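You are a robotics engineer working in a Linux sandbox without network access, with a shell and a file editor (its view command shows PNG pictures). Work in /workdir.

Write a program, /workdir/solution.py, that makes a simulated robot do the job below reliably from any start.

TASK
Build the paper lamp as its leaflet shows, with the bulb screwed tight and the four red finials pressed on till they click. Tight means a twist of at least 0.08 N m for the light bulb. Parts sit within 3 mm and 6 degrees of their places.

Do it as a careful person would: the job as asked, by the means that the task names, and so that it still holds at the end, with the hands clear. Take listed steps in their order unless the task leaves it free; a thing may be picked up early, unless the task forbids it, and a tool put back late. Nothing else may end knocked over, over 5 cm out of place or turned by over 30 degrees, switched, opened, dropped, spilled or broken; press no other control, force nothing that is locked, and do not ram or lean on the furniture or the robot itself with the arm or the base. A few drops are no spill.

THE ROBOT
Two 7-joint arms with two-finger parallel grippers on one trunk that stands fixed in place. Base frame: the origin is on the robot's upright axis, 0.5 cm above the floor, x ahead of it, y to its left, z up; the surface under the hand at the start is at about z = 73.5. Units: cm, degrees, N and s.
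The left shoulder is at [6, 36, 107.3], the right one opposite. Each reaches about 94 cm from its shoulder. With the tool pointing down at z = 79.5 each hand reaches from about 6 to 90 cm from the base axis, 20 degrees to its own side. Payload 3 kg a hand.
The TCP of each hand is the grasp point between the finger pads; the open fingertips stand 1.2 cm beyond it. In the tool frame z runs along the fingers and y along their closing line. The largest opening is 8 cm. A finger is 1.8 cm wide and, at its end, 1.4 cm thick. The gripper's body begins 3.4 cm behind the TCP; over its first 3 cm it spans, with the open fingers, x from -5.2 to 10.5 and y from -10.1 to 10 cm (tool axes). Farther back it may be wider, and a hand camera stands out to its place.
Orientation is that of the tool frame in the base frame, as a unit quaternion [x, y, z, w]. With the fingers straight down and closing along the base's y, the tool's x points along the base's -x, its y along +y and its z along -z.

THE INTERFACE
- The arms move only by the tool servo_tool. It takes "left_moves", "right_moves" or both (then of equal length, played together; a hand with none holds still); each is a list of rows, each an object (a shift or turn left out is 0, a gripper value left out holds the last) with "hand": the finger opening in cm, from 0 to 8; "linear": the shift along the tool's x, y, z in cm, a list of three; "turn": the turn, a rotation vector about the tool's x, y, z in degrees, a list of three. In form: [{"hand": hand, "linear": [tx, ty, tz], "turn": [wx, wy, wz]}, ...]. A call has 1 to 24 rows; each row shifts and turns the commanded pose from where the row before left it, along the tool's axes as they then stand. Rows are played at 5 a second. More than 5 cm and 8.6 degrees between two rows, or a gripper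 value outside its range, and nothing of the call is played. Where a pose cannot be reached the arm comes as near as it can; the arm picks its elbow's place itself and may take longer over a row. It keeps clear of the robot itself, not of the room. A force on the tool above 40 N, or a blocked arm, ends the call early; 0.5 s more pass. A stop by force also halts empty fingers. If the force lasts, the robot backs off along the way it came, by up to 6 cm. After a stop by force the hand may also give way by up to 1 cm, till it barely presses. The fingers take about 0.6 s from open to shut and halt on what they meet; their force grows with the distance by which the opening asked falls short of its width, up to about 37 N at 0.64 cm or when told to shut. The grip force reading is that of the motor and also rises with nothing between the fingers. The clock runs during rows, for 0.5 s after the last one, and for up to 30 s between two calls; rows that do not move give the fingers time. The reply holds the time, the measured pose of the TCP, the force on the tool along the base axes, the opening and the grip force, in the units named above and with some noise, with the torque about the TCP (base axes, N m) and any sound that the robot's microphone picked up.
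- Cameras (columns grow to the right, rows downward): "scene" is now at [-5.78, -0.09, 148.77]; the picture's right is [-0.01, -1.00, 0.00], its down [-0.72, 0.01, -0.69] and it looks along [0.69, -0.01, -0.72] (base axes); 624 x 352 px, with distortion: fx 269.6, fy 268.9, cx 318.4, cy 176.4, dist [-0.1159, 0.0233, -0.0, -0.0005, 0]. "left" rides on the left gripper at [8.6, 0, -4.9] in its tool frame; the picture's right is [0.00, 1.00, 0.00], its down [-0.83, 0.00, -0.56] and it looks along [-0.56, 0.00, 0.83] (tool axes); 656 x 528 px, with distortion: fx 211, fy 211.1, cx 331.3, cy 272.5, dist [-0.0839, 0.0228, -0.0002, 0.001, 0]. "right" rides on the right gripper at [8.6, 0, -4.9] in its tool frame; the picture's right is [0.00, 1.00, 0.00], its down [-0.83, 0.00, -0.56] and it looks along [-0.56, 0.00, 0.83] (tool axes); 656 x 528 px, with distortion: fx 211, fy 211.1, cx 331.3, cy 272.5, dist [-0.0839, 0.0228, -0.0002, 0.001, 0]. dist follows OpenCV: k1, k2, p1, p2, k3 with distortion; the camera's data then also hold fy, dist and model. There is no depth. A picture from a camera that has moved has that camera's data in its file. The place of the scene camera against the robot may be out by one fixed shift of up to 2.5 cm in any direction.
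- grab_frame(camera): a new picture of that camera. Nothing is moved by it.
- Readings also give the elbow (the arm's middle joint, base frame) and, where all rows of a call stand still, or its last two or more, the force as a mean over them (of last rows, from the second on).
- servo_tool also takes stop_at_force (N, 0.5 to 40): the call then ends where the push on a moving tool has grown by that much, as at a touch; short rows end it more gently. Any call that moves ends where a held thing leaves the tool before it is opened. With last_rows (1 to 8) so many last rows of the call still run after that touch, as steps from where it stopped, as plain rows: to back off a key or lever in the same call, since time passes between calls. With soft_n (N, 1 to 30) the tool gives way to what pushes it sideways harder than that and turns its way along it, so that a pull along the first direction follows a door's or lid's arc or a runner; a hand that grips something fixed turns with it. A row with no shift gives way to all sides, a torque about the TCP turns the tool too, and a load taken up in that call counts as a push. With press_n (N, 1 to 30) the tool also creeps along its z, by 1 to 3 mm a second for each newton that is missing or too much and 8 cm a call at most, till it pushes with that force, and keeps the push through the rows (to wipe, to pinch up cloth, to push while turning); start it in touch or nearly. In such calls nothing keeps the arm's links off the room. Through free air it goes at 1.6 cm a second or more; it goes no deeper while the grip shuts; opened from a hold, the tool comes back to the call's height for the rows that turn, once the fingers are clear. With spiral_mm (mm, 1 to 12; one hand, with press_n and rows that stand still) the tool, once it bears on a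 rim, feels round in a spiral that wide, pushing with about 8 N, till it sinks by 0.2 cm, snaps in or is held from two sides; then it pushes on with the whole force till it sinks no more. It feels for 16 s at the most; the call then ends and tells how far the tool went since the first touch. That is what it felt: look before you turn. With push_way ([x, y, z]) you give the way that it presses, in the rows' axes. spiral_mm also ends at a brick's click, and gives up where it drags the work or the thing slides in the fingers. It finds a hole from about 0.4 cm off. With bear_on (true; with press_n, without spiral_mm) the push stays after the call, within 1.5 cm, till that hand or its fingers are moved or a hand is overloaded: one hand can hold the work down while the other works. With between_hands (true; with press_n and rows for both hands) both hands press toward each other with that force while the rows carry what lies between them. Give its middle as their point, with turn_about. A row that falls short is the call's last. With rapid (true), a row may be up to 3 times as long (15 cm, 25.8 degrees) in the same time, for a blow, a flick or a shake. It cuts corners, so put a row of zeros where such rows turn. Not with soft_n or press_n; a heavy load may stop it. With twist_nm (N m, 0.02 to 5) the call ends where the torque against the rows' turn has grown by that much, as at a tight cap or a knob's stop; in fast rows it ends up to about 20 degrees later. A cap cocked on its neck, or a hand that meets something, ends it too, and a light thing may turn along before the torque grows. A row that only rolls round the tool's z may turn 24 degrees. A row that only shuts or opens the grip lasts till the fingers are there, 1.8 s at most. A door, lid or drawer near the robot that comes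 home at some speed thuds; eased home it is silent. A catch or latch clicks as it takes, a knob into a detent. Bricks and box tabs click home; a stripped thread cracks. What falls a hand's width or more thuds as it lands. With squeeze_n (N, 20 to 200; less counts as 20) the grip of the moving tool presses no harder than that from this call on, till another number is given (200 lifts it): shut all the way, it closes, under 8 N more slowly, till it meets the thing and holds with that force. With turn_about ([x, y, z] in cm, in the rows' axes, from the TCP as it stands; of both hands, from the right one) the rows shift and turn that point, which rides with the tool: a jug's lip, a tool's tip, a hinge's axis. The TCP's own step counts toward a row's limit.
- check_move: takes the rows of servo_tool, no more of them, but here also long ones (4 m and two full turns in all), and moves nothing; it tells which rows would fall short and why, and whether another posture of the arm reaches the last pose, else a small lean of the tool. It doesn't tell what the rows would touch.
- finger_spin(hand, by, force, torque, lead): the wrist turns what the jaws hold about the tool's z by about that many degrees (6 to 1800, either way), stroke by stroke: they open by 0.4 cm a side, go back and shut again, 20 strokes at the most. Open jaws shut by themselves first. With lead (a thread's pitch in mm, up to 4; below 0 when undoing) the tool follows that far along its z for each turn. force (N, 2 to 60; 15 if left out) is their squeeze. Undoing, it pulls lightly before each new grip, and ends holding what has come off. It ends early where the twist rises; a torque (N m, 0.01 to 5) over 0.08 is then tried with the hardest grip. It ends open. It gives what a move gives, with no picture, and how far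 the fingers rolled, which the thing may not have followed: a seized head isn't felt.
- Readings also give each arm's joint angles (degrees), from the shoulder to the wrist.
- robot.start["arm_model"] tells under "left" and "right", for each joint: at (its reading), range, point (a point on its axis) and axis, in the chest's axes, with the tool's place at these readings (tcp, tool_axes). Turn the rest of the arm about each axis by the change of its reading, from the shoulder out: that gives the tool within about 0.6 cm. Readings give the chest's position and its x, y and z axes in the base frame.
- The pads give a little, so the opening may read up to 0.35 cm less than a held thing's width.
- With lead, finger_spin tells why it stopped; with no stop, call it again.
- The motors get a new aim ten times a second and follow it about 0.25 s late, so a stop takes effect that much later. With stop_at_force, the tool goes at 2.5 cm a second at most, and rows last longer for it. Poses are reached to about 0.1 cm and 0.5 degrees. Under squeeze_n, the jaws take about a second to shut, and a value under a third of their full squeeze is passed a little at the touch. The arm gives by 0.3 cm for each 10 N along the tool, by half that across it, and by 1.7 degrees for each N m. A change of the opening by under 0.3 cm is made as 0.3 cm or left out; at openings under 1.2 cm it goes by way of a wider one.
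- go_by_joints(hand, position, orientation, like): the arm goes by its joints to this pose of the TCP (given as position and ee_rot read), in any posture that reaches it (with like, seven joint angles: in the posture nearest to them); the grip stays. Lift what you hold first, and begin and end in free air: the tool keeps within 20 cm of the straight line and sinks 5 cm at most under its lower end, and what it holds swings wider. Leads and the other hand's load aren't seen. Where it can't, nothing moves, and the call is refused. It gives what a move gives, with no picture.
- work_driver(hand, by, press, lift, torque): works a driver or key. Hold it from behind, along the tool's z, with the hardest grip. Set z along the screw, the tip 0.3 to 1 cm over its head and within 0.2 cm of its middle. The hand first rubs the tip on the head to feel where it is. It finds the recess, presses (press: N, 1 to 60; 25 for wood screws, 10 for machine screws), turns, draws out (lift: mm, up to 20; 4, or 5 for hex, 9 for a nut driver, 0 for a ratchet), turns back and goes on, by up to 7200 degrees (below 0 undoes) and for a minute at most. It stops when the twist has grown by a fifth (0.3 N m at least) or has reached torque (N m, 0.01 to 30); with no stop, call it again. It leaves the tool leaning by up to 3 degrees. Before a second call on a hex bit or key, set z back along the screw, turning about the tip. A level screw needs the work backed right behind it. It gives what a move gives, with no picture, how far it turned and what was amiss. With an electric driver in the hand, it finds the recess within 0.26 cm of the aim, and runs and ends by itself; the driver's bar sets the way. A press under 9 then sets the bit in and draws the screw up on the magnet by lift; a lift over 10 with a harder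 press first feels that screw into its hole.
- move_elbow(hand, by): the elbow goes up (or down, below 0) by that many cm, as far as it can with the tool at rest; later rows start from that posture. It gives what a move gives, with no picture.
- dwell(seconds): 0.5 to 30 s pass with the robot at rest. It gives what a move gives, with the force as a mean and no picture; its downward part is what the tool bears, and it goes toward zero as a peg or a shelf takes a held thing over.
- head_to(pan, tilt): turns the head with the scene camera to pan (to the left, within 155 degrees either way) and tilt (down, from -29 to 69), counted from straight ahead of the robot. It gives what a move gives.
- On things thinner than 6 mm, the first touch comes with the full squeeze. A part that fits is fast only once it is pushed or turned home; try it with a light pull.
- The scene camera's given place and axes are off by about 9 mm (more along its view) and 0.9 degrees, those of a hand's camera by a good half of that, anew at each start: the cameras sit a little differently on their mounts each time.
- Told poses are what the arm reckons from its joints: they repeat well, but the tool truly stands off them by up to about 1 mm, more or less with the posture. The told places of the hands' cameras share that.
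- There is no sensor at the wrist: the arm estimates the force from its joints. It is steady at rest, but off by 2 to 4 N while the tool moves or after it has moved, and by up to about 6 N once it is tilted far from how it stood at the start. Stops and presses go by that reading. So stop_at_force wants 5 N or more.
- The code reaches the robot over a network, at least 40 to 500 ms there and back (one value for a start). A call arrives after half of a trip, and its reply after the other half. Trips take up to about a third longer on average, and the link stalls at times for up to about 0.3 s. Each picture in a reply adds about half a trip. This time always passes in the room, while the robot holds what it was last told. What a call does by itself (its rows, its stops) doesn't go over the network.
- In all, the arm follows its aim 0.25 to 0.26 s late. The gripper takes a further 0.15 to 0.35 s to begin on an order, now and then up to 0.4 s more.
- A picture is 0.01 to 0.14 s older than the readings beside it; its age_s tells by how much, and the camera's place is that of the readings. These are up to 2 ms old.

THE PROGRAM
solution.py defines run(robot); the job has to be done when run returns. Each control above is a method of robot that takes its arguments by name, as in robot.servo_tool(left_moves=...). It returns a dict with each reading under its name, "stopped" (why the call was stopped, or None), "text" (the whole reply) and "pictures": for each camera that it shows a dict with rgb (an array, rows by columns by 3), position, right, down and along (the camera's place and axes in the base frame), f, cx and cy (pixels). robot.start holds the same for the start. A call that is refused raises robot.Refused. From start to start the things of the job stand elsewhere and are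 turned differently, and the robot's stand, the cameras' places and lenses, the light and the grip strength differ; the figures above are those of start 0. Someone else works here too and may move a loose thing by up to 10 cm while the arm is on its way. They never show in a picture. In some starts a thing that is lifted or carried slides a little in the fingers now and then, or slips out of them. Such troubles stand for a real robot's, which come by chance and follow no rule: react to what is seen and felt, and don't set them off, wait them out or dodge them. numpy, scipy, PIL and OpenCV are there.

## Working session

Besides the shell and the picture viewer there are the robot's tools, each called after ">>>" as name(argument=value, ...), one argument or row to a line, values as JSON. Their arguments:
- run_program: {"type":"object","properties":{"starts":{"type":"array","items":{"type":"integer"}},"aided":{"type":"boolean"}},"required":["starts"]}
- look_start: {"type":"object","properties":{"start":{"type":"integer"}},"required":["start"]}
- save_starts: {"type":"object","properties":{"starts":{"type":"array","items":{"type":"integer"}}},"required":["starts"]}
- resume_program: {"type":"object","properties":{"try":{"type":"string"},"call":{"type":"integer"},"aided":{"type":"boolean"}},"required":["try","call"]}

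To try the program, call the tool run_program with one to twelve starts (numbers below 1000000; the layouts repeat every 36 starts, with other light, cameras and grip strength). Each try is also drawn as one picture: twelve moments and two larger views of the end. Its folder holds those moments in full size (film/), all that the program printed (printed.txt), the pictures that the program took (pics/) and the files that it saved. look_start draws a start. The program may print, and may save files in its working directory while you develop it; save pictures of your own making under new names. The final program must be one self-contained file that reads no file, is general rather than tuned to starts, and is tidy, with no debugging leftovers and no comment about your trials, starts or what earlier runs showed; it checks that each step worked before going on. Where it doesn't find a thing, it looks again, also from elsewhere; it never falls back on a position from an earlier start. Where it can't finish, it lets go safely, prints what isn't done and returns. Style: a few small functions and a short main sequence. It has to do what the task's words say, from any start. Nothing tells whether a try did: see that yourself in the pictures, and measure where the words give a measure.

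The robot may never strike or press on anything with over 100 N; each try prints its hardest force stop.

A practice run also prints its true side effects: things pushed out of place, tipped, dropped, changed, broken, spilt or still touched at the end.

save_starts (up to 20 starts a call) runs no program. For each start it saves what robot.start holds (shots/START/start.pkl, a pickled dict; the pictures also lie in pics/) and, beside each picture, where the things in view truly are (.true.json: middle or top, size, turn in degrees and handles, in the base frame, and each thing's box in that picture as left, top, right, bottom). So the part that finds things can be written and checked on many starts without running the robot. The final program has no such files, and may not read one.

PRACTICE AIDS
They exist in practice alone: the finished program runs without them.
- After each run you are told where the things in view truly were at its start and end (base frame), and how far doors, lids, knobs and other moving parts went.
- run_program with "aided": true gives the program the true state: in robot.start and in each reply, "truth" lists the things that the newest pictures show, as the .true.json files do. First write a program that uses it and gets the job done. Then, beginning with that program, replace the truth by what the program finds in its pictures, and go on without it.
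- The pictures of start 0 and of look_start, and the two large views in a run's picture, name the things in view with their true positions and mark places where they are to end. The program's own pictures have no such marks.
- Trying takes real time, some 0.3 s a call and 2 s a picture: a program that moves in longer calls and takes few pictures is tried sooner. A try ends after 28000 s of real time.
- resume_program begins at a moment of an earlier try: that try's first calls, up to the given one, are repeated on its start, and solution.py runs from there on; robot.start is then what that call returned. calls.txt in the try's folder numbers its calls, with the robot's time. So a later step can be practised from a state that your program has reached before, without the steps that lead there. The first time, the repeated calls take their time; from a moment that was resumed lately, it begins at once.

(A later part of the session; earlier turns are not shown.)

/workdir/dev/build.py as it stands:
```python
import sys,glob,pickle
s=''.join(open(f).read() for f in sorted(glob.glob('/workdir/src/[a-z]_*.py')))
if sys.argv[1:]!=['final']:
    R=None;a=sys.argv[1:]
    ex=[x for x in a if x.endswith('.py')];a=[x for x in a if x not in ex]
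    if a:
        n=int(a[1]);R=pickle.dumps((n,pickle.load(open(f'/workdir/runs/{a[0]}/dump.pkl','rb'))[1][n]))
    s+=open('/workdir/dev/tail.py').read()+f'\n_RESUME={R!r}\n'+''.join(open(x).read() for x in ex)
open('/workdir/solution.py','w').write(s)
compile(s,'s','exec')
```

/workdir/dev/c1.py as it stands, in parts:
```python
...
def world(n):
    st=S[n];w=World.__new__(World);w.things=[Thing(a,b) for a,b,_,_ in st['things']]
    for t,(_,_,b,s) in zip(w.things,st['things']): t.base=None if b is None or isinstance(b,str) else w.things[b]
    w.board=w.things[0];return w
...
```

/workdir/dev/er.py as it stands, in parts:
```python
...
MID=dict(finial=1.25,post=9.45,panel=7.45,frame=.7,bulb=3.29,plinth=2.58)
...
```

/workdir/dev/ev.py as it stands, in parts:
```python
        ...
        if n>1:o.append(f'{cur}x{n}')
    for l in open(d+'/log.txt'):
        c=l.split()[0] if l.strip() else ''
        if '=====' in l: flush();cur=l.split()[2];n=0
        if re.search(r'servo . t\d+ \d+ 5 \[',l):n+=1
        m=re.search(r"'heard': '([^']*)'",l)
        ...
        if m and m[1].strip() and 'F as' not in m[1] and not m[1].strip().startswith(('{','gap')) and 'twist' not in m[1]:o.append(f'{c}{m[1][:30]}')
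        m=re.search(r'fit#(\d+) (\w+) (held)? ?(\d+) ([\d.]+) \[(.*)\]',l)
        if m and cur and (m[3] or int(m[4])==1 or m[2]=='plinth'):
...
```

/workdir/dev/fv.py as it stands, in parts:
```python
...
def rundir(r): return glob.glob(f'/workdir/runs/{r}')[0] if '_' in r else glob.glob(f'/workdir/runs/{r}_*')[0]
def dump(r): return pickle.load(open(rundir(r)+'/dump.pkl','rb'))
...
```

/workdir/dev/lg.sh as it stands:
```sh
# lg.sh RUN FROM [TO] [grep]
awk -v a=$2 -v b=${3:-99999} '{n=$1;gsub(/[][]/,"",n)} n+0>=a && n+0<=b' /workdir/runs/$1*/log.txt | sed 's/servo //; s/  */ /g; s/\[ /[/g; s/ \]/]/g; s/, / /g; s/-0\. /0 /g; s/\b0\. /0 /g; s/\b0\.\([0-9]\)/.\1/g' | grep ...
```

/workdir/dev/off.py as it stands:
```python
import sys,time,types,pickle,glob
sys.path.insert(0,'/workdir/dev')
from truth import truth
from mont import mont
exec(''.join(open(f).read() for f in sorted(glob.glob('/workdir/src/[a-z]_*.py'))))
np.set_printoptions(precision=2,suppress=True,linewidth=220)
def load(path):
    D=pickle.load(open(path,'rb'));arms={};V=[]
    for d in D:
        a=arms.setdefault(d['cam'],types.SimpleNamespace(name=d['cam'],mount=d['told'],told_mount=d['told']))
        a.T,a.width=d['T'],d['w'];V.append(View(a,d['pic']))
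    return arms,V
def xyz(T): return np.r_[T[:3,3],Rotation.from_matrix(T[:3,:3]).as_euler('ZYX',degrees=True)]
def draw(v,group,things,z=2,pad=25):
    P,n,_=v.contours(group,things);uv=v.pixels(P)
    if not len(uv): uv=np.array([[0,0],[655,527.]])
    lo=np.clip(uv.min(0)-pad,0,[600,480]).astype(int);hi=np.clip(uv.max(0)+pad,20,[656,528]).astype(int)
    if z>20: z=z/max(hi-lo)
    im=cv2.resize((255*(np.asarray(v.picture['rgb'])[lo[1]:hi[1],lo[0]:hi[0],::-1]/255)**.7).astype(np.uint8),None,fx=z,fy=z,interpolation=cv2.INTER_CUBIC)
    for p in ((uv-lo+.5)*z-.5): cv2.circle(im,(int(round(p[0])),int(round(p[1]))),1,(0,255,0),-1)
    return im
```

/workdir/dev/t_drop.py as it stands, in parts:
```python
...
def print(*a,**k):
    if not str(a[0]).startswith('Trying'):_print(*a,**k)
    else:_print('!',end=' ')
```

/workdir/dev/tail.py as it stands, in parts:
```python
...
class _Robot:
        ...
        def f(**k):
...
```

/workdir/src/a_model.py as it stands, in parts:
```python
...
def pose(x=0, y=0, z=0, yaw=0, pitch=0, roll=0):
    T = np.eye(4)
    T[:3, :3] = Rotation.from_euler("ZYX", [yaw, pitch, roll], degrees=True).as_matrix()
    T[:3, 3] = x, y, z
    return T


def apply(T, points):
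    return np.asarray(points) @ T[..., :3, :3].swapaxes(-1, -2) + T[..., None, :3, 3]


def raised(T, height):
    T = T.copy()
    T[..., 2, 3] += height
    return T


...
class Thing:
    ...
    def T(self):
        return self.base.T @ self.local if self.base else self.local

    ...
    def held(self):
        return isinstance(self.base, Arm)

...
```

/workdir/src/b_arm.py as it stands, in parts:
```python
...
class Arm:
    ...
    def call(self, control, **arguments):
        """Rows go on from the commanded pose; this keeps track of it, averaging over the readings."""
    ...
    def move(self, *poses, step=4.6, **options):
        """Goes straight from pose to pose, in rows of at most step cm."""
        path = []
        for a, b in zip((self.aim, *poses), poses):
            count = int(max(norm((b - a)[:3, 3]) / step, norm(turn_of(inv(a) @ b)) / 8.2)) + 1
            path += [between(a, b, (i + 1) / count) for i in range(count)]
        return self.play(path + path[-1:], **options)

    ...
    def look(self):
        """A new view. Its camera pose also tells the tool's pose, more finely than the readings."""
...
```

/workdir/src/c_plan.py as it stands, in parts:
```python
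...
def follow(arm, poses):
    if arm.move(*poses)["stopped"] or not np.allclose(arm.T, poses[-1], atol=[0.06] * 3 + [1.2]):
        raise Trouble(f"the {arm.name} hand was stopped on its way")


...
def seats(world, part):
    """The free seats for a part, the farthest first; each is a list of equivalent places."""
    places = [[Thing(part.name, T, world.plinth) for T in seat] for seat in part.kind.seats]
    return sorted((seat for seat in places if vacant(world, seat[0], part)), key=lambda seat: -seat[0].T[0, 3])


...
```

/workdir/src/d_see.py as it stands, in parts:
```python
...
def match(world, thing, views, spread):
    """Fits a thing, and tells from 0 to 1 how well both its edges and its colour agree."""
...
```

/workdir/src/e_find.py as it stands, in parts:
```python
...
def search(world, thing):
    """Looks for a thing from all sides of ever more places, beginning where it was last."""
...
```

View /workdir/dev/m.png

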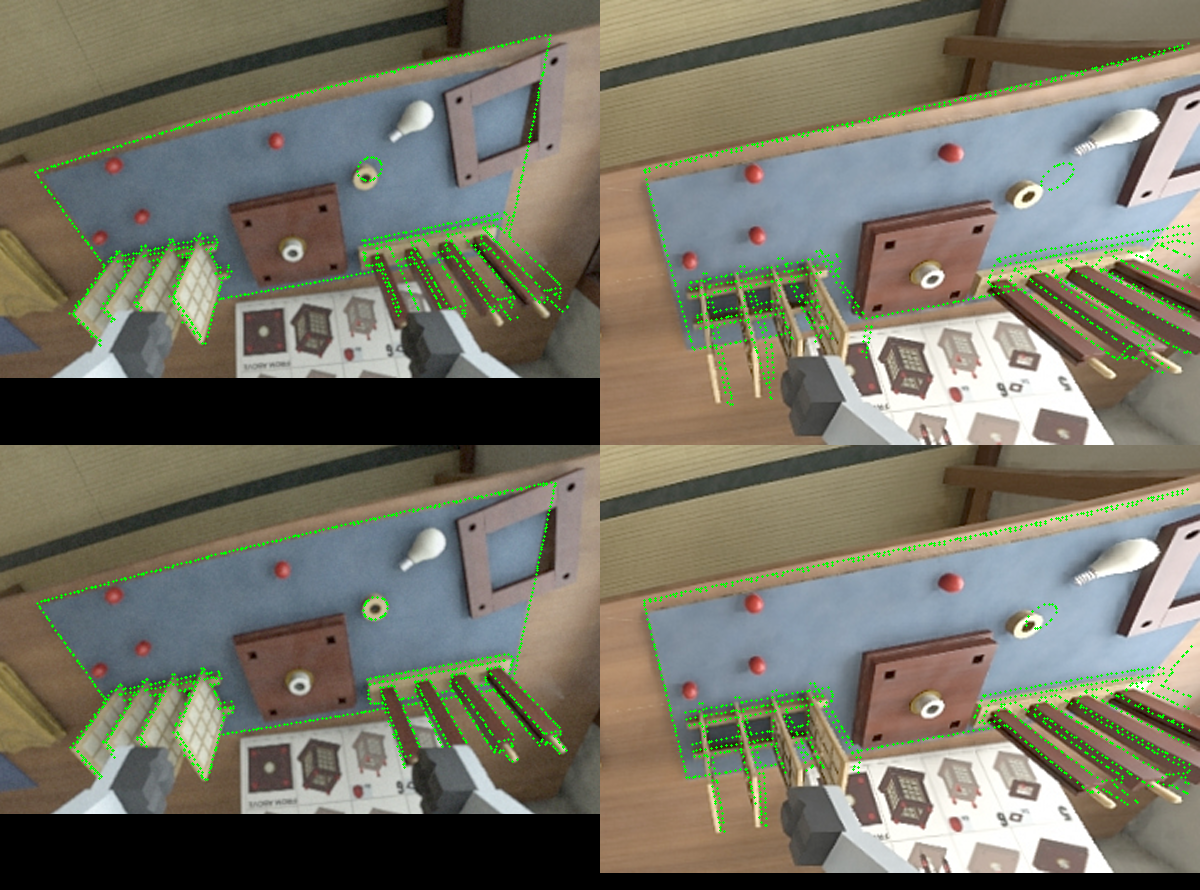

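```bash
cd /workdir/dev; cat > q3.py <<'E'
from fv import *
A=[]
for d in sorted(glob.glob('/workdir/runs/02[78]_*')+glob.glob('/workdir/runs/03*')):
    try:F,S=pickle.load(open(d+'/dump.pkl','rb'))
    except: continue
    k=[k for k in S if not isinstance(k,tuple)]
    if not k:continue
    m=[xyz(inv(a['told_mount'])@a['mount']) for a in S[max(k)]['arms']];A+=m
    if '031' in d:print(d[-3:],*m,[round(float(f['r']),2) for f in F if len(f['views'])==7 and f['name']=='plinth'])
print(np.mean(A,0),np.std(A,0),np.abs(A).max(0))
E
python3 q3.py; cat er.py; python3 er.py 031
```

```text
109 [-0.12 -0.28 -0.17  0.43  0.31 -0.24] [0.12 0.01 0.13 0.07 0.44 0.07] [0.75, 0.7]
110 [ 0.48 -0.49 -0.49  0.21  0.33 -0.57] [ 0.04  0.35  0.85 -0.45  0.16  0.09] [0.78, 0.78]
111 [ 0.56 -0.03 -1.37  0.15 -0.16 -0.19] [ 0.01 -0.31 -0.43  0.1   0.46 -0.14] [0.78, 0.79]
113 [ 0.14 -0.13 -0.4   0.05  0.11 -0.14] [-0.04 -0.29 -0.59 -0.49 -0.58 -0.19] [0.76, 0.77]
114 [-0.06 -0.69 -0.44  0.23 -0.39  0.18] [-0.02  0.15  0.96 -0.47 -0.45  0.18] [0.76, 0.68]
115 [ 0.32  0.09  0.06 -0.33 -0.04 -0.14] [-0.06 -0.41  0.76 -0.34  0.04 -0.3 ] [0.76, 0.77]
119 [ 0.55  0.24  0.34  0.18 -0.1   0.13] [-0.4  -0.15 -1.03 -0.55  0.03 -0.05] [0.77, 0.75]
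121 [-0.01  0.08 -0.26  0.03 -0.57 -0.69] [ 0.03  0.46 -0.63  0.02  0.32 -0.19] [0.72, 0.76]
125 [ 0.07  0.29  0.06 -0.54 -0.18 -0.09] [ 0.33 -0.28  1.12  0.15  0.71 -0.24] [0.77, 0.7]
126 [-0.51 -0.05 -0.66 -0.31  0.08 -0.56] [ 0.35  0.33 -0.11  0.36  0.15 -0.  ] [0.75, 0.78]
127 [-0.03  0.31 -0.64  0.23 -0.12 -0.1 ] [ 0.2  -0.1   0.64 -0.3   0.24 -0.12] [0.79, 0.73]
[ 0.04 -0.   -0.13 -0.01 -0.05 -0.08] [0.28 0.32 0.54 0.32 0.35 0.26] [0.74 0.84 1.37 0.69 0.9  0.69]
"""errors of logged fits against the logged truth, in the tool frame of the last view"""
from fv import *
MID=dict(finial=1.25,post=9.45,panel=7.45,frame=.7,bulb=3.29,plinth=2.58)
def cases(batch,name):
    for d in sorted(glob.glob(f'/workdir/runs/{batch}_*')):
        F,S=pickle.load(open(d+'/dump.pkl','rb'))
        for i,f in enumerate(F):
            if f['name']!=name:continue
            tr=[t for t in S.get(('truth',f['views'][-1]['pic']['id']),[]) if name in t['name']]
            c=apply(f['T'],[[0,0,MID[name]]])[0]
            if tr:
                t=min(tr,key=lambda t:norm(t['centre']-c))
                if norm(t['centre']-c)<1.2 and f['r']>.33: yield d,i,f,t
def err(T,f,t): return (apply(T,[[0,0,MID[f['name']]]])[0]-t['centre'])@f['views'][-1]['T'][:3,:3]
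if __name__=='__main__':
  for name in MID:
    G={}
    for d,i,f,t in cases(sys.argv[1],name):
        n=len(f['views']);near=norm(f['views'][-1]['T'][:3,3]-t['centre'])
        key=('held' if f['held'] else 'free',1 if n==1 else 3 if n<6 else 14,'focus' if f['spread'][0]==.1 and name=='plinth' else '')
        G.setdefault(key,[]).append(np.r_[err(f['T0'],f,t),err(f['T'],f,t)])
    for k,E in sorted(G.items()):
        E=np.array(E);print(name,*k,len(E),'before',E.mean(0)[:3],E.std(0)[:3],'after',E.mean(0)[3:],E.std(0)[3:],'max',abs(E[:,3:]).max(0))
finial free 1  210 before [0.03 0.03 0.02] [0.11 0.09 0.13] after [0.04 0.04 0.02] [0.1  0.08 0.11] max [0.43 0.25 0.37]
finial free 3  93 before [ 0.01 -0.    0.16] [0.24 0.15 0.28] after [-0.1   0.01  0.3 ] [0.17 0.12 0.35] max [0.71 0.42 0.99]
finial free 14  164 before [-0.2   0.04 -0.04] [0.15 0.27 0.06] after [-0.03 -0.03  0.  ] [0.06 0.09 0.07] max [0.18 0.24 0.18]
finial held 1  166 before [0.08 0.   0.23] [0.29 0.07 0.42] after [0.08 0.01 0.08] [0.28 0.07 0.21] max [0.89 0.16 0.9 ]
finial held 3  304 before [0.13 0.02 0.21] [0.53 0.06 0.53] after [ 0.21 -0.06  0.19] [0.4  0.11 0.46] max [1.11 0.3  1.15]
post free 1  135 before [ 0.    0.01 -0.06] [0.07 0.06 0.08] after [-0.02  0.03 -0.06] [0.06 0.05 0.08] max [0.21 0.15 0.18]
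post free 3  69 before [-0.01 -0.05 -0.13] [0.38 0.14 0.23] after [ 0.06 -0.02 -0.04] [0.38 0.11 0.13] max [0.97 0.32 0.78]
post free 14  44 before [-0.01 -0.02 -0.05] [0.04 0.05 0.06] after [-0.01 -0.04 -0.08] [0.05 0.06 0.07] max [0.12 0.18 0.18]
post held 1  102 before [ 0.01  0.02 -0.02] [0.42 0.05 0.24] after [ 0.01  0.02 -0.08] [0.27 0.05 0.14] max [0.94 0.15 0.45]
post held 3  112 before [-0.11 -0.01  0.16] [0.86 0.06 0.47] after [-0.04 -0.01  0.07] [0.29 0.06 0.3 ] max [1.18 0.17 1.11]
panel free 1  123 before [0.03 0.03 0.02] [0.09 0.08 0.08] after [0.02 0.05 0.03] [0.12 0.08 0.07] max [0.41 0.42 0.22]
panel free 14  44 before [-0.02 -0.23 -0.04] [0.07 0.17 0.06] after [-0.04 -0.01 -0.01] [0.06 0.06 0.06] max [0.16 0.15 0.11]
panel held 1  82 before [0.03 0.04 0.02] [0.1  0.06 0.09] after [0.02 0.05 0.03] [0.08 0.06 0.11] max [0.22 0.18 0.5 ]
panel held 3  42 before [0.02 0.05 0.04] [0.07 0.05 0.11] after [0.01 0.05 0.04] [0.06 0.05 0.11] max [0.15 0.17 0.5 ]
frame free 1  30 before [0.03 0.01 0.02] [0.06 0.06 0.06] after [ 0.02  0.02 -0.01] [0.05 0.05 0.06] max [0.1  0.14 0.14]
frame free 14  11 before [-0.11  0.12 -0.06] [0.19 0.25 0.06] after [-0.01 -0.03  0.04] [0.05 0.05 0.05] max [0.13 0.11 0.1 ]
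frame held 1  26 before [0.03 0.05 0.1 ] [0.07 0.07 0.33] after [ 0.02  0.06 -0.01] [0.05 0.06 0.06] max [0.1  0.15 0.13]
frame held 3  10 before [ 0.01  0.04 -0.  ] [0.04 0.05 0.06] after [ 0.01  0.04 -0.01] [0.04 0.05 0.07] max [0.08 0.13 0.12]
bulb free 1  67 before [-0.02  0.02 -0.01] [0.1  0.08 0.12] after [-0.04  0.02 -0.02] [0.12 0.06 0.13] max [0.5  0.18 0.34]
bulb free 14  11 before [-0.02 -0.04  0.1 ] [0.13 0.23 0.38] after [-0.01 -0.03 -0.05] [0.06 0.1  0.08] max [0.11 0.26 0.19]
bulb held 1  212 before [-0.05  0.03  0.22] [0.58 0.04 0.71] after [-0.15  0.03  0.02] [0.33 0.05 0.39] max [1.04 0.23 1.14]
bulb held 3  596 before [-0.1   0.08  0.27] [0.62 0.04 0.67] after [-0.19  0.07  0.06] [0.25 0.05 0.28] max [1.08 0.23 1.  ]
plinth free 1  11 before [-0.01  0.04  0.05] [0.07 0.06 0.11] after [0.   0.05 0.04] [0.09 0.05 0.11] max [0.22 0.12 0.25]
plinth free 3  232 before [ 0.04 -0.02  0.04] [0.14 0.16 0.12] after [0.03 0.01 0.03] [0.13 0.11 0.15] max [0.82 0.4  0.76]
plinth free 3 focus 209 before [0.02 0.02 0.04] [0.07 0.09 0.08] after [0.02 0.01 0.04] [0.07 0.09 0.08] max [0.19 0.23 0.22]
plinth free 14  22 before [-0.1  -0.    0.11] [0.28 0.19 0.55] after [-0.03 -0.03  0.04] [0.05 0.05 0.08] max [0.15 0.13 0.23]
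```

```bash
cd /workdir/dev; cat > ins.py <<'E'
"""ins.py RUN from to: insertion attempts: true offset of the held part from the belief and from the true seat (base axes)"""
from er import *
import re
run=rundir(sys.argv[1]);F,S=dump(sys.argv[1]);a,b=map(int,sys.argv[2:4]);L=open(run+'/log.txt').read().split('\n');seen=set()
for l in L:
    m=re.match(r'\[(\d+)\]',l)
    if not m or not a<=(n:=int(m[1]))<=b:continue
    if '=====' in l:print(re.sub(' +',' ',l))
    if (m:=re.search(r'fit#(\d+) (\w+) (held)?',l)) and (m[3] or m[2]=='plinth'):
        f=F[int(m[1])]
        if m[3] and n in seen or not m[3] and f['spread'][0]!=.1:continue
        seen.add(n);tr=[t for t in S.get(('truth',n),[]) if m[2] in t['name']];c=apply(f['T'],[[0,0,MID[m[2]]]])[0]
        t=min(tr,key=lambda t:norm(t['centre']-c)) if tr else None
        print(f"\n{n}"*bool(m[3]),f"#{m[1]}{m[2][:2]}{len(f['views'])} {f['r']:.2f}",t and re.sub(' +',' ',str(c-t['centre'])),f"tilt {np.degrees(np.arccos(f['T'][2,2].clip(-1,1))):.0f}/{t and t['tilt']}"*bool(m[3]),end=' ')
    if m:=re.search(r'gap(\S+)',l):print('S'*('F as' in l)+m[1],end=' ')
E
python3 ins.py 031_start110 84 150; echo;  python3 ins.py 031_start110 236 300; echo; python3 ins.py 031_start109 62 110;echo; python3 ins.py 031_start113 57 100
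```

```text
[84] ===== bulb@84l47/30 [-13.6 0.1 0.7] -> [3.99 0.02 4.47] grasp [ -0.1 0. 5. 0. -30. 0. ]

101 #66bu1 0.65 [-0.09 -0.09 0.02] tilt 78/77 
111 #67bu4 0.57 [0.03 0.09 0.09] tilt 1/5  #69pl4 0.73 [ 0. 0.04 -0.04]  S1.35 
121 #70bu3 0.58 [0.01 0.07 0.12] tilt 1/5  #72pl3 0.85 [-0.01 0.05 -0.06]  S1.41 
130 #73bu3 0.61 [-0.01 0.03 0.1 ] tilt 1/3  #75pl3 0.90 [-0.01 0.02 -0.07]  S1.42 
139 #76bu3 0.60 [0.04 0.06 0.1 ] tilt 0/2  #78pl3 0.81 [-0.01 0.03 -0.06]  S1.46 
148 #79bu3 0.59 [0.02 0.03 0.08] tilt 0/2  #81pl3 0.88 [ 0.01 0.03 -0.07]  S1.35 
[236] ===== bulb@236r27/50 [-13.61 14.15 0.76] -> [4.07 0.06 4.5 ] grasp [ -0.2 0. 4.9 0. -50. 0. ]

251 #111bu1 0.71 [ 0.04 0.01 -0. ] tilt 76/77 
263 #112bu4 0.40 [ 0.08 -0.11 0.06] tilt 1/2  #140pl4 0.69 [ 0.02 -0.07 -0.15]  S1.36 
272 #141bu3 0.28 [ 0.12 -0.15 0.11] tilt 0/4  #169pl3 0.69 [ 0.01 -0.05 -0.14]  S1.38 
281 #170bu3 0.51 [-0.21 0.1 0.07] tilt 0/3  #198pl3 0.69 [ 0.03 -0.08 -0.13]  S1.40 
290 #199bu3 0.53 [-0.28 0.07 0.1 ] tilt 0/3  #227pl3 0.69 [ 0.02 -0.07 -0.14]  S1.41 
299 #228bu3 0.53 [-0.22 0.08 0.06] tilt 0/4  #256pl3 0.70 [ 0.02 -0.07 -0.15]  
[62] ===== bulb@62r38/40 [-11.86 -1.96 0.78] -> [ 4. -0.01 4.46] grasp [ -0.2 0. 5. 0. -40. 0. ]

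81 #56bu1 0.66 [-0.06 0.09 -0.07] tilt 76/76 
91 #57bu4 0.47 [-0.19 0.06 -0.1 ] tilt 1/3  #85pl4 0.53 [-0.11 0.03 -0.16]  S1.39 
100 #86bu3 0.42 [-0.12 0.06 -0.04] tilt 1/3  #114pl3 0.53 [-0.12 0.05 -0.16]  S1.40 
109 #115bu3 0.42 [-0.13 0.08 0. ] tilt 0/3  #143pl3 0.49 [-0.15 0.08 -0.17]  
[57] ===== bulb@57l32/53 [ 3.43 33.76 1.03] -> [-0.6 -0.59 4.47] grasp [ -0.2 0.1 4.9 -157.8 46. 29.5]

68 #55bu1 0.64 [-0.03 0.12 0.12] tilt 81/76 
79 #56bu4 0.76 [-0.01 -0.11 0.15] tilt 0/5  #58pl4 0.34 [0.01 0.01 0.04]  S1.44 
88 #59bu3 0.79 [ 0.03 -0.12 0.15] tilt 0/5  #61pl3 0.28 [ 0.01 -0.02 0.06]  S1.35 
97 #62bu3 0.81 [-0.07 -0.09 0.14] tilt 0/4  #64pl3 0.31 [0.01 0.01 0.05]  S1.47 
```

```bash
cd /workdir; sh dev/lg.sh 031_start110 84 112 "fit#.*bulb" | cut -c1-90;sh dev/lg.sh 031_start109 62 82 "fit#.*bulb" | cut -c1-90; python3 dev/fv.py 340 031_start110 64 65 66 67 031_start109 54 55 56 57 031_start113 53 54 55 56
```

```text
[95] fit#64 bulb 1 .79 [.05 .03 .02 -.01 .41 0.]
[97] fit#65 bulb 1 .79 [0 .01 .02 .46 .09 -0.]
[101] fit#66 bulb held 1 .65 [0 0 0 .04 .1 -.07]
[111] fit#67 bulb held 4 .57 [-.01 .01 -.01 .09 -.36 -.17]
[62] fit#29 bulb 14 .09 [.03 -.52 -.18 .4 -.93 -0.]
[62] fit#30 bulb 14 .62 [-.25 .29 -.05 6.14 1.35 .05]
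[62] fit#31 bulb 14 .22 [-.92 .48 -.32 -6.99 .49 -.12]
[62] fit#32 bulb 14 .31 [-1.23 .03 -.95 -3.05 -1.12 -.08]
[62] fit#33 bulb 14 .17 [-.13 -.71 .03 1.09 -2.38 .07]
[75] fit#54 bulb 1 .78 [-.08 .03 -.01 -.99 -.77 0.]
[77] fit#55 bulb 1 .82 [-.01 .01 -.01 -.3 -.63 -0.]
[81] fit#56 bulb held 1 .66 [0 .05 .02 -.09 -.29 .09]
```

View /workdir/dev/m.png

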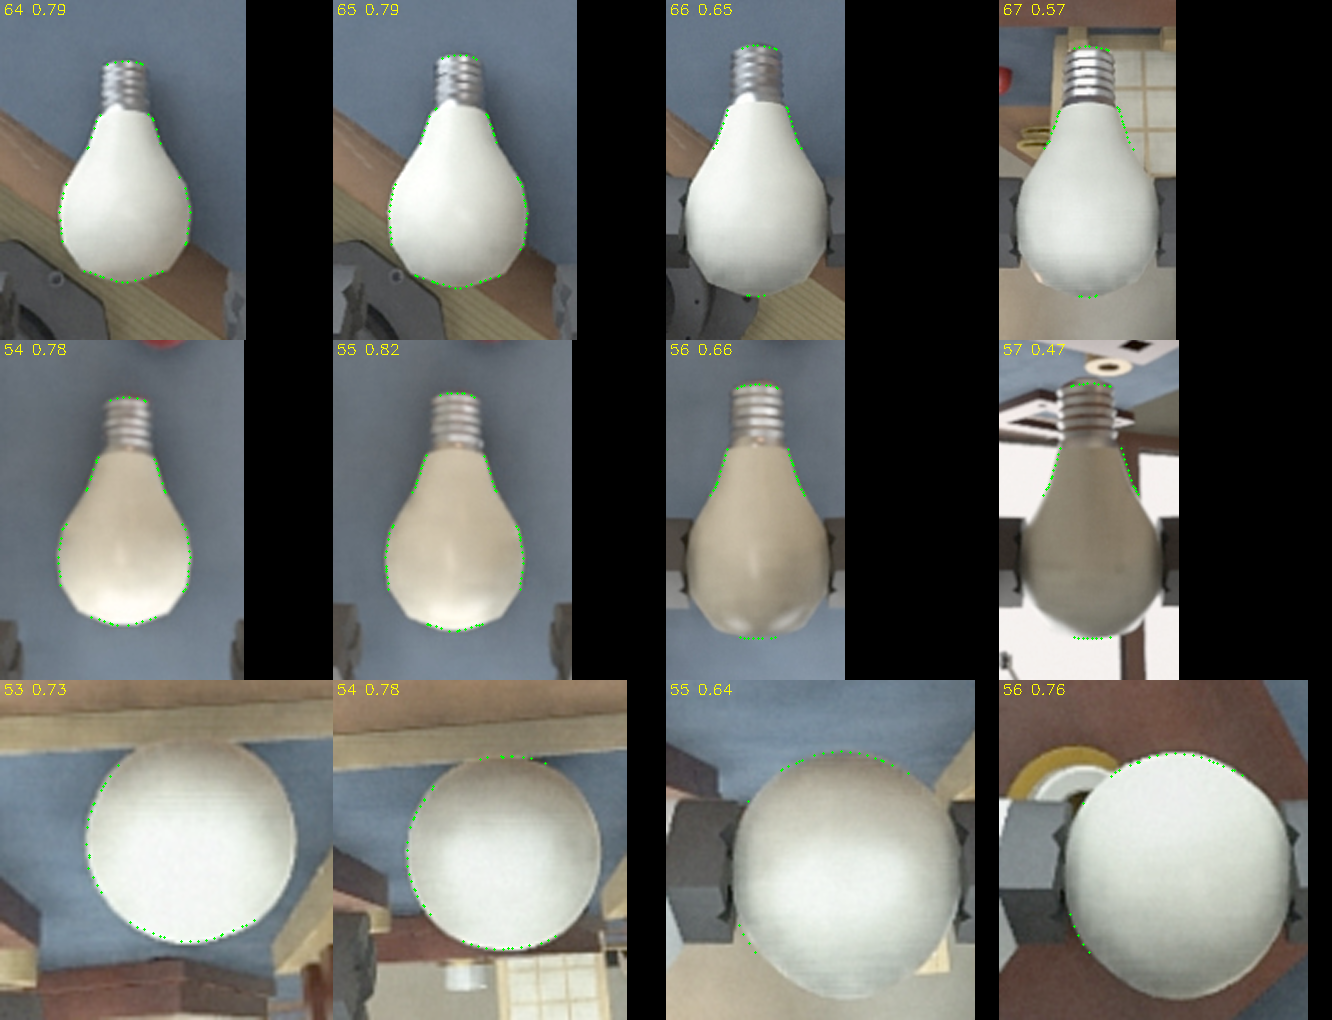

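```bash
cd /workdir/dev; cat > q4.py <<'E'
from er import *
import re
for d in sorted(sum([glob.glob(f'/workdir/runs/{a}*') for a in sys.argv[1:]],[])):
    F,S=pickle.load(open(d+'/dump.pkl','rb'));L=open(d+'/log.txt').read();clock={int(a):float(b) for a,b in re.findall(r'^ *(\d+) ([\d.]+) s',open(d+'/calls.txt').read(),re.M)}
    for blk in L.split('=====')[1:]:
        if not blk.startswith(' bulb') or '*' in blk.split()[0]:continue
        ids=[int(i) for i in re.findall(r'fit#(\d+) bulb',blk)];free=[F[i] for i in ids if not F[i]['held']];held=[F[i] for i in ids if F[i]['held'] and F[i]['spread'][0]<.2]
        if len(held)<2 or F[ids[0]]['held']:continue
        o=[];t0=None
        for f in free[1:2]+held[:2]:
            n=f['views'][-1]['pic']['id'];t=[t for t in S[('truth',n)] if 'bulb' in t['name']][0];Tt=f['views'][-1]['T'];t0=t0 or clock[n]
            if f['held']:c=apply(inv(Tt),[t['centre']])[0];o.append(f"{c-c0 if len(o)>1 else ''}");c0=c
            o[-1:]=[''.join(o[-1:])+f"{np.degrees(np.arccos(f['T'][2,2])):.1f}/{t['tilt']} t{clock[n]-t0:.0f}"]
        print(d.split('/')[-1].replace('start',''),blk.split()[0][5:],re.search(r'grasp \[(.*)\]',blk)[1].split()[3:],*o,'x',len(re.findall(r' \d+ 5 \[',blk)))
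E
python3 q4.py 028 030 031 | sed "s/'//g; s/  */ /g"
```

```text
028_0 52l18/60 [180., 60., 0.] 77.7/77 t0 77.6/76 t6 [-0.05 0.02 -0.04]0.4/1 t19 x 1
028_10 104l46/30 [0., -30., 0.] 77.1/77 t0 76.9/76 t5 [ 0.01 -0.04 -0.02]0.3/1 t18 x 1
028_14 140r38/40 [0., -40., 0.] 77.4/76 t0 76.7/76 t6 [ 0.15 -0.09 -0.08]1.0/4 t22 x 2
028_15 49r37/40 [0., -40., 0.] 76.5/77 t0 75.9/76 t5 [-0.14 -0.02 0.06]1.0/1 t15 x 1
028_16 92r37/40 [0., -40., 0.] 76.6/76 t0 76.3/76 t5 [ 0.06 -0.05 -0.03]0.7/1 t17 x 1
028_4 48r28/40 [0., -40., 0.] 67.9/67 t0 68.2/67 t6 [ 0.01 -0.06 0.08]0.8/1 t24 x 3
030_0 65l18/60 [180., 60., 0.] 78.1/77 t0 78.1/76 t6 [0.01 0.03 0.04]0.1/3 t21 x 1
030_12 218l31/36 [-26.2, -28., 22.8] 64.6/63 t0 64.6/63 t6 [-0.06 0.04 0.05]0.2/1 t18 x 1
030_16 110r27/50 [0., -50., 0.] 76.8/76 t0 76.7/76 t5 [ 0.02 0.03 -0.05]0.3/1 t20 x 1
030_24 117r27/40 [0., -40., 0.] 67.5/67 t0 66.9/67 t5 [-0.07 -0.03 -0.02]1.3/0 t19 x 1
030_9 68r27/50 [0., -50., 0.] 76.2/76 t0 76.1/76 t6 [-0.07 0.05 0.03]0.3/0 t18 x 1
031_109 62r38/40 [0., -40., 0.] 76.5/76 t0 76.2/76 t5 [-0.08 -0.06 -0.15]0.6/3 t17 x 10
031_110 84l47/30 [0., -30., 0.] 77.6/77 t0 77.7/77 t6 [-0.12 0.02 0.01]0.5/5 t20 x 13
031_110 236r27/50 [0., -50., 0.] 76.2/77 t0 75.9/77 t6 [-0.08 -0.05 0.15]0.5/2 t22 x 14
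031_110 400r37/40 [0., -40., 0.] 76.7/76 t0 76.2/76 t6 [ 0.01 -0.08 0.01]0.8/3 t22 x 2
031_111 102r37/40 [0., -40., 0.] 75.0/77 t0 74.9/76 t6 [-0.33 -0.03 0.02]0.2/2 t22 x 1
031_113 57l32/53 [-157.8, 46., 29.5] 81.3/77 t0 81.4/76 t7 [ 0.01 -0. 0.02]0.4/5 t24 x 5
031_114 60l28/53 [157.8, 46., -29.5] 77.1/77 t0 77.1/77 t5 [0. 0.07 0.06]0.1/1 t18 x 1
031_115 61r17/60 [180., 60., 0.] 77.7/77 t0 77.7/77 t5 [-0.22 -0. -0.07]0.3/1 t23 x 1
031_119 83l38/30 [0., -30., 0.] 68.1/67 t0 68.4/67 t5 [ 0.06 -0.01 -0. ]0.0/1 t17 x 1
031_121 57l27/53 [-157.8, 46., 29.5] 76.2/76 t0 76.2/76 t7 [-0.03 -0.04 0.04]0.2/0 t23 x 1
031_125 89r36/40 [0., -40., 0.] 76.2/77 t0 75.6/76 t6 [ 0.01 -0.07 0.01]0.9/1 t21 x 1
031_126 63l27/50 [180., 50., 0.] 77.6/77 t0 77.6/77 t6 [0. 0.01 0.02]0.8/3 t20 x 2
031_127 61l28/50 [0., -50., 0.] 78.0/76 t0 77.9/76 t6 [-0.12 -0.07 -0. ]0.3/2 t22 x 1
```

```bash
cd /workdir; for r in "031_start109 62 185" "031_start110 84 215" "031_start110 236 370" "031_start110 400 440" "031_start113 57 125" "028_start4 48 100"; do set -- $r; echo -n "$1: "; sh dev/lg.sh $r " [568] \[" | sed -E 's/.* ([568]) \[([^]]*)\] F \[([^]]*)\].*/\1:\2/' | awk '{printf "%s %s %s|",$1,$2,$3}'; echo; done; sh dev/lg.sh 031_start110 111 114; sh dev/lg.sh 031_start110 436 445
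```

```text
031_start109: 8:75.53 35.52 102.06|8:72.55 38.2 103.37|8:61.73 6.76 85.97|5:69.87 3.48 85.04|6:67.32 2.0 92.17|5:69.76 3.48 84.9|5:67.23 1.99 92.12|5:69.77 3.41 84.92|5:67.24 1.98 92.14|5:69.93 3.6 85.05|6:67.29 1.96 92.11|5:69.64 3.43 84.95|5:67.25 1.92 92.16|5:69.99 3.33 85.13|5:67.31 1.93 92.18|5:69.85 3.65 85.0|8:69.86 3.64 84.98|6:69.83 3.62 84.95|6:67.37 2.04 92.02|5:69.76 3.26 85.1|6:67.34 1.92 92.12|5:70.17 3.61 85.22|5:67.31 2.02 92.0|5:69.62 3.54 84.68|8:69.62 3.54 84.68|6:69.63 3.54 84.65|
031_start110: 8:47.01 -10.0 84.55|5:60.64 -8.72 85.99|6:63.51 -9.1 95.19|5:60.58 -8.61 85.88|5:60.65 -8.89 85.93|5:63.58 -9.06 94.89|5:60.77 -8.58 85.9|5:63.57 -9.03 94.96|5:60.48 -8.78 85.96|6:63.62 -9.05 94.97|5:60.81 -8.82 85.96|6:63.55 -9.06 94.93|5:60.58 -8.55 85.91|6:63.53 -9.02 94.91|5:60.54 -8.94 86.04|6:63.53 -9.08 94.87|5:60.9 -8.61 86.03|6:63.55 -9.06 94.85|5:60.42 -8.63 85.97|6:63.6 -8.98 94.91|5:60.69 -9.07 86.18|6:63.64 -9.06 94.83|
031_start110: 8:53.34 21.75 92.97|6:48.41 11.88 81.68|8:50.79 5.44 84.46|8:52.88 -2.83 86.9|8:60.86 -9.06 86.81|5:58.99 -11.38 89.85|5:60.99 -9.12 85.89|5:58.96 -11.54 89.85|5:60.95 -9.05 85.97|5:59.28 -11.65 89.48|5:61.1 -9.38 86.22|6:59.26 -11.63 89.34|5:61.12 -9.04 86.11|5:59.32 -11.64 89.24|5:60.82 -9.12 85.97|5:59.27 -11.66 89.24|5:61.21 -9.36 86.24|5:61.01 -8.89 85.95|5:60.9 -9.4 86.2|5:59.19 -11.59 89.2|5:61.43 -9.19 86.24|6:59.25 -11.74 90.33|6:62.88 -6.88 89.54|5:60.76 -9.22 86.98|5:59.37 -11.75 90.54|5:61.31 -9.56 86.95|5:59.32 -11.78 90.54|5:61.34 -9.04 87.07|8:56.96 -9.69 88.0|
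031_start110: 6:57.98 -10.31 92.94|5:60.65 -9.09 85.74|6:57.89 -10.35 93.02|5:60.64 -9.08 85.56|8:60.64 -9.08 85.57|6:60.69 -9.13 85.36|
031_start113: 8:64.01 4.52 86.13|5:63.95 4.43 85.19|5:63.88 4.51 85.21|5:64.03 4.43 85.14|5:64.12 4.71 85.46|5:63.93 4.57 84.8|8:63.93 4.57 84.79|6:64.01 4.6 84.68|6:63.17 3.37 89.44|
028_start4: 8:61.16 9.51 86.46|5:63.28 11.65 88.63|5:61.31 9.57 85.5|5:59.05 7.42 92.77|5:63.35 11.63 88.81|5:61.19 9.6 85.51|6:59.1 7.5 92.73|5:63.42 11.65 88.78|5:61.26 9.44 85.32|8:61.26 9.44 85.33|6:61.25 9.53 85.13|
[111] fit#67 bulb held 4 .57 [-.01 .01 -.01 .09 -.36 -.17]
[111] fit#68 plinth 4 .63 [.01 -.01 0 .11 0 0.]
[111] fit#69 plinth 4 .73 [-.01 .03 0 -.12 0 0.]
[112] l t236 3 [60.64 -8.77 86.7] F [2.0 -.3 1.4] w 3.55 j3 4.4 
[113] l t239 12 5 [60.64 -8.72 85.99] F [1.0 -.4 3.5] w 3.55 j3 4.7 row 10 (left): F as was aske gap1.35
[114] l t240 2 [60.64 -8.74 87.18] F [1.9 -.6 .6] w 3.55 j3 4.5 
[436] r t701 1 [60.6 -9.01 85.39] F [-.7 -.8 -1.0] w 4.43 j3 6.1 
[437] r t703 3 [61.29 -10.75 91.85] F [.0 .8 -1.3] w 4.43 j3 5.3 
[438] fit#558 bulb 1 .45 [.1 -.04 .02 .27 .2 0.]
[439] r t704 1 [61.3 -10.74 91.81] F [.0 .8 -1.3] w 4.43 j3 5.3 
[440] r t706 7 [59.66 -9.17 91.99] F [-1.5 .0 -.3] w 4.43 j3 1.3 
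[441] r t708 7 [57.86 -7.96 90.87] F [-.3 .1 -1.0] w 4.43 j3 -6.1 
[442] r t710 6 [60.63 -8.95 88.56] F [-1.2 .7 -.5] w 4.43 j3 -16.1 
[443] go_by r t712 0 [60.6 -9.0 88.59] F [.6 -.2 -.6] w 4.43 j3 .9 
[444] fit#559 bulb 1 .49 [.06 -.13 .06 -.38 .08 -0.]
[445] r t713 2 [60.65 -8.9 87.86] F [-.9 .3 -2.0] w 4.43 j3 .6 
```

```bash
cd /workdir; cat > dev/t_x.py <<'E'

def install(world,name):
    if name!='bulb':return
    arm=[a for a in world.arms if a.load][0];part=arm.load;place=seats(world,part)[0][0];T0=arm.aim.copy()
    def tr(tag,r):
        arm.look();t=[t for t in _S[('truth',_G['n'])] if part.name in t['name']][0]
        print(tag,(arm.T-T0)[:3,3],f"gap{part.T[2,3]-place.T[2,3]:.2f}",np.array(t['centre'])-place.T[:3,3],t['tilt'],arm.width,r and (r['stopped'],{a:b for a,b in r.items() if not a.startswith(('left_','right_','chest','head','stopped','text','pict','truth'))}))
    tr('start',None)
    for d in [(0,0),(.3,0),(-.3,0),(0,.3),(0,-.3)]:
        follow(arm,[raised(arm.aim,1.2),pose(*d)@T0,pose(*d,-.4)@T0])
        r=arm.call('servo_tool',**{arm.name+'_moves':[{}]*3},press_n=8,spiral_mm=5,push_way=(-arm.aim[2,:3]).tolist());tr(d,r)
    raise KeyError
E
python3 dev/build.py 031_start110 112 dev/t_x.py
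```

```text
(no output)
```

>>> resume_program(
  try="031_start110",
  call=112,
  aided=true,
)

```text
start 110: the program ran to its end; ended at 305 s after 18 calls; force stops 0; side effects: an bulb is still touched; picture: runs/032_start110/film.png
truly, at the start (base frame, cm): lamp plinth middle [60.6, -8.9, 78.5], turned -97.0 degrees; grooved post middle [71.9, 23.0, 85.4], turned -97.0 degrees; grooved post middle [71.2, 16.9, 85.4], turned -7.0 degrees; grooved post middle [70.5, 10.7, 85.4], turned -7.0 degrees; grooved post middle [69.8, 4.5, 85.4], turned -97.0 degrees; paper panel middle [60.7, -25.8, 83.3], turned 173.0 degrees; paper panel middle [60.0, -31.3, 83.3], turned 173.0 degrees; paper panel middle [59.4, -36.9, 83.3], turned 173.0 degrees; paper panel middle [58.7, -42.4, 83.3], turned 173.0 degrees; top frame middle [52.9, 25.8, 76.5], turned -2.0 degrees; light bulb middle [40.4, -8.2, 77.3], turned 28.0 degrees; red finial middle [42.9, -19.3, 77.1], turned 94.0 degrees; red finial middle [37.2, -33.2, 77.1], turned -43.0 degrees; red finial middle [48.2, -31.9, 77.1], turned 128.0 degrees; blue work board middle [56.7, -8.4, 76.2], turned -97.0 degrees
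truly, at the end (base frame, cm): lamp plinth middle [60.2, -8.9, 78.5], turned -93.0 degrees; grooved post middle [71.9, 23.0, 85.4], turned -97.0 degrees; grooved post middle [71.2, 16.9, 85.4], turned -7.0 degrees; grooved post middle [70.5, 10.7, 85.4], turned -7.0 degrees; grooved post middle [69.8, 4.5, 85.4], turned -97.0 degrees; paper panel middle [60.7, -25.8, 83.3], turned 173.0 degrees; paper panel middle [60.0, -31.3, 83.3], turned 173.0 degrees; paper panel middle [59.4, -36.9, 83.3], turned 173.0 degrees; paper panel middle [58.7, -42.5, 83.3], turned 173.0 degrees; top frame middle [52.9, 25.7, 76.5], turned -2.0 degrees; light bulb middle [60.2, -8.9, 83.7], turned 81.0 degrees; red finial middle [42.9, -19.3, 77.1], turned 94.0 degrees; red finial middle [37.2, -33.2, 77.1], turned -43.0 degrees; red finial middle [48.2, -31.9, 77.1], turned 128.0 degrees; red finial middle [66.9, -38.2, 77.1], turned 73.0 degrees; blue work board middle [56.7, -8.4, 76.2], turned -97.0 degrees
start [-0.01  0.    0.  ] gap1.37 [-0.   -0.14  4.57] 4 3.55 None
(0, 0) [-0.03  0.02 -1.18] gap0.18 [-0.   -0.04  3.37] 0 3.54 ('stopped in row 3 (left hand): it sank and bears again, or is held from two sides; the commanded pose is now the measured one', {'clock': 244.2, "left joints allow a turn about the tool's z of": [170.0, -220.0], 'the left tool went since the first touch': [-0.07, -0.04, -0.38]})
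(0.3, 0) [-0.02  0.01 -1.2 ] gap0.17 [-0.   -0.04  3.37] 0 3.55 ('stopped in row 3 (left hand): it sank and bears again, or is held from two sides; the commanded pose is now the measured one', {'clock': 250.8, "left joints allow a turn about the tool's z of": [170.0, -220.0], 'the left tool went since the first touch': [-0.3, 0.01, -0.6]})
(-0.3, 0) [-0.77  0.39 -1.31] gap0.05 [-0.7   0.36  3.37] 0 3.55 (None, {'clock': 270.5, "left joints allow a turn about the tool's z of": [170.0, -220.0], 'the left tool went since the first touch': [-0.62, 0.35, -0.07]})
(0, 0.3) [-0.2   0.57 -1.33] gap0.04 [-0.2   0.56  3.37] 0 3.55 ('stopped in row 3 (left hand): it sank and bears again, or is held from two sides; the commanded pose is now the measured one', {'clock': 284.6, "left joints allow a turn about the tool's z of": [170.0, -220.0], 'the left tool went since the first touch': [-0.16, 0.24, -0.02]})
(0, -0.3) [-0.51 -0.   -1.34] gap0.02 [-0.4  -0.04  3.37] 0 3.55 (None, {'clock': 304.2, "left joints allow a turn about the tool's z of": [170.0, -220.0], 'the left tool went since the first touch': [-0.5, 0.32, -0.01]})

EXC KeyError() ['run:1341', 'run:1277', 'install:1358']
END calls 130 clock 304 cpu 0
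```

```bash
cd /workdir; cat > dev/t_x.py <<'E'

def install(world,name):
    arm=[a for a in world.arms if a.load][0];part=arm.load;place=min(sum(seats(world,part),[]),key=lambda p:norm(p.T-part.T));T0=arm.aim.copy();depth=part.kind.depth
    gap=lambda:part.T[2,3]-place.T[2,3];g0=gap()
    def tr():
        arm.look();R=_S[('truth',_G['n'])];t=min([t for t in R if part.name in t['name']],key=lambda t:norm(t['centre']-part.middle))
        p=[t for t in R if 'plinth' in t['name']]
        print((arm.T-T0)[:2,3],np.array(t['centre'])-arm.T[:3,3],t['tilt'],p and np.array(p[0]['centre'][:2]))
    tr()
    for d in _OFF:
        follow(arm,[raised(arm.aim,g0-gap()),pose(*d)@T0])
        r=arm.move(pose(*d,depth-.5-g0)@T0,step=.1,stop_at_force=5);print(d,f"{'S'*bool(r['stopped'])}{gap()-depth:.2f}",end=' ')
        for k in {},dict(spiral_mm=4):
            if gap()>depth-.4:
                t=arm.reading['clock'];r=arm.call('servo_tool',**{arm.name+'_moves':[{}]*8},press_n=8,push_way=(-arm.aim[2,:3]).tolist(),**k);print(f"{'sp' if k else 'p'}{gap()-depth:.2f} {r['clock']-t:.0f}s",str(r['stopped'])[30:45],end=' ')
        tr()
    raise KeyError
E
echo "_OFF=[(0,0),(.25,0),(-.25,0),(0,.25),(0,-.25),(.45,0),(-.45,0),(0,.45),(0,-.45),(.45,.45),(-.45,-.45)]" > dev/t_o.py
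python3 dev/build.py 031_start110 112 dev/t_x.py dev/t_o.py; sh dev/lg.sh 031_start121 102 135 | grep -v fit | tail -12 | cut -c1-110
```

```text
[121] go_by r t350 0 [69.37 .98 97.46] F [-1.8 .5 -.4] w 2.4 j3 .1 
[122] r t353 8 [69.83 -4.76 96.17] F [-.8 -.6 -2.2] w 2.4 j3 9.0 
[123] go_by r t354 0 [69.83 -4.72 96.2] F [-.4 -.6 -1.4] w 2.4 j3 2.3 
[124] r t357 8 [70.08 -10.33 95.13] F [-.7 -.4 -.1] w 2.4 j3 8.5 
[125] go_by r t359 0 [70.08 -10.3 95.12] F [.3 -.6 -.6] w 2.4 j3 .9 
[126] r t360 3 [70.33 -13.38 97.29] F [-1.3 -1.1 .6] w 2.4 j3 .7 
[128] r t363 4 [69.89 -7.37 97.25] F [-2.0 -1.7 .2] w 2.4 j3 2.5 
[130] r t366 3 [70.1 -10.42 97.29] F [-2.3 .0 -.6] w 2.4 j3 2.2 
[132] r t372 3 [70.1 -10.25 94.76] F [-1.6 -1.3 -.9] w 2.4 j3 2.4 
[133] r t374 12 5 [70.14 -10.28 94.23] F [-2.0 -2.1 1.2] w 2.4 j3 2.5 row 9 (right): F as was aske gap1.99
[134] r t376 2 [70.1 -10.16 95.15] F [-1.6 -1.8 -.3] w 2.4 j3 2.4 
[135] r t378 3 [70.32 -13.2 97.24] F [-1.3 -.4 -.6] w 2.4 j3 2.3 
```

>>> resume_program(
  try="031_start110",
  call=112,
  aided=true,
)

```text
start 110: the program ran to its end; ended at 331 s after 47 calls; force stops 0; side effects: an bulb is still touched; picture: runs/033_start110/film.png
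truly, at the start (base frame, cm): lamp plinth middle [60.6, -8.9, 78.5], turned -97.0 degrees; grooved post middle [71.9, 23.0, 85.4], turned -97.0 degrees; grooved post middle [71.2, 16.9, 85.4], turned -7.0 degrees; grooved post middle [70.5, 10.7, 85.4], turned -7.0 degrees; grooved post middle [69.8, 4.5, 85.4], turned -97.0 degrees; paper panel middle [60.7, -25.8, 83.3], turned 173.0 degrees; paper panel middle [60.0, -31.3, 83.3], turned 173.0 degrees; paper panel middle [59.4, -36.9, 83.3], turned 173.0 degrees; paper panel middle [58.7, -42.4, 83.3], turned 173.0 degrees; top frame middle [52.9, 25.8, 76.5], turned -2.0 degrees; light bulb middle [40.4, -8.2, 77.3], turned 28.0 degrees; red finial middle [42.9, -19.3, 77.1], turned 94.0 degrees; red finial middle [37.2, -33.2, 77.1], turned -43.0 degrees; red finial middle [48.2, -31.9, 77.1], turned 128.0 degrees; blue work board middle [56.7, -8.4, 76.2], turned -97.0 degrees
truly, at the end (base frame, cm): lamp plinth middle [60.2, -9.2, 78.8], turned -100.0 degrees; grooved post middle [71.9, 23.0, 85.4], turned -97.0 degrees; grooved post middle [71.2, 16.9, 85.4], turned -7.0 degrees; grooved post middle [70.5, 10.7, 85.4], turned -7.0 degrees; grooved post middle [69.8, 4.5, 85.4], turned -97.0 degrees; paper panel middle [60.7, -25.8, 83.3], turned 173.0 degrees; paper panel middle [60.0, -31.3, 83.3], turned 173.0 degrees; paper panel middle [59.4, -36.9, 83.3], turned 173.0 degrees; paper panel middle [58.7, -42.5, 83.3], turned 173.0 degrees; top frame middle [52.9, 25.7, 76.5], turned -2.0 degrees; light bulb middle [60.2, -9.2, 84.0], turned 77.0 degrees; red finial middle [42.9, -19.3, 77.1], turned 94.0 degrees; red finial middle [37.2, -33.2, 77.1], turned -43.0 degrees; red finial middle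 [48.2, -31.9, 77.1], turned 128.0 degrees; red finial middle [66.9, -38.2, 77.1], turned 73.0 degrees; blue work board middle [56.7, -8.4, 76.2], turned -97.0 degrees
[-0.01  0.  ] [-0.03 -0.24 -1.81] 4 [60.6 -8.9]
(0, 0) S-0.25 p-0.67 2s  [-0.01  0.06] [-0.03 -0.1  -1.79] 0 [60.6 -8.8]
(0.25, 0) S-0.20 p-0.23 2s  sp-0.70 6s it sank and bea [0.07 0.18] [-0.01 -0.12 -1.79] 0 [60.7 -8.7]
(-0.25, 0) S-0.25 p-0.28 2s  sp-0.69 5s it sank and bea [-0.06  0.02] [ 0.02 -0.16 -1.77] 0 [60.6 -8.9]
(0, 0.25) S-0.23 p-0.32 2s  sp-0.71 6s it sank and bea [-0.01  0.07] [ 0.07 -0.11 -1.75] 0 [60.7 -8.8]
(0, -0.25) S-0.25 p-0.30 2s  sp-0.75 6s it sank and bea [-0.06 -0.07] [ 0.02 -0.07 -1.7 ] 0 [60.6 -8.9]
(0.45, 0) S-0.17 p-0.21 2s  sp-0.80 5s it sank and bea [ 0.16 -0.01] [ 0.   -0.13 -1.67] 0 [60.8 -8.9]
(-0.45, 0) -0.52 [-0.46  0.11] [ 0.02 -0.15 -1.65] 0 [60.2 -8.8]
(0, 0.45) -0.54 [0.06 0.45] [ 0.   -0.09 -1.74] 0 [60.7 -8.4]
(0, -0.45) -0.53 [ 0.01 -0.42] [ 0.05 -0.12 -1.73] 0 [60.6 -9.3]
(0.45, 0.45) -0.53 [0.46 0.58] [ 0.   -0.12 -1.74] 1 [61.1 -8.3]
(-0.45, -0.45) -0.46 [-0.4  -0.34] [-0.04 -0.1  -1.7 ] 1 [60.2 -9.2]

EXC KeyError() ['run:1341', 'run:1277', 'install:1363']
END calls 159 clock 331 cpu 1
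```

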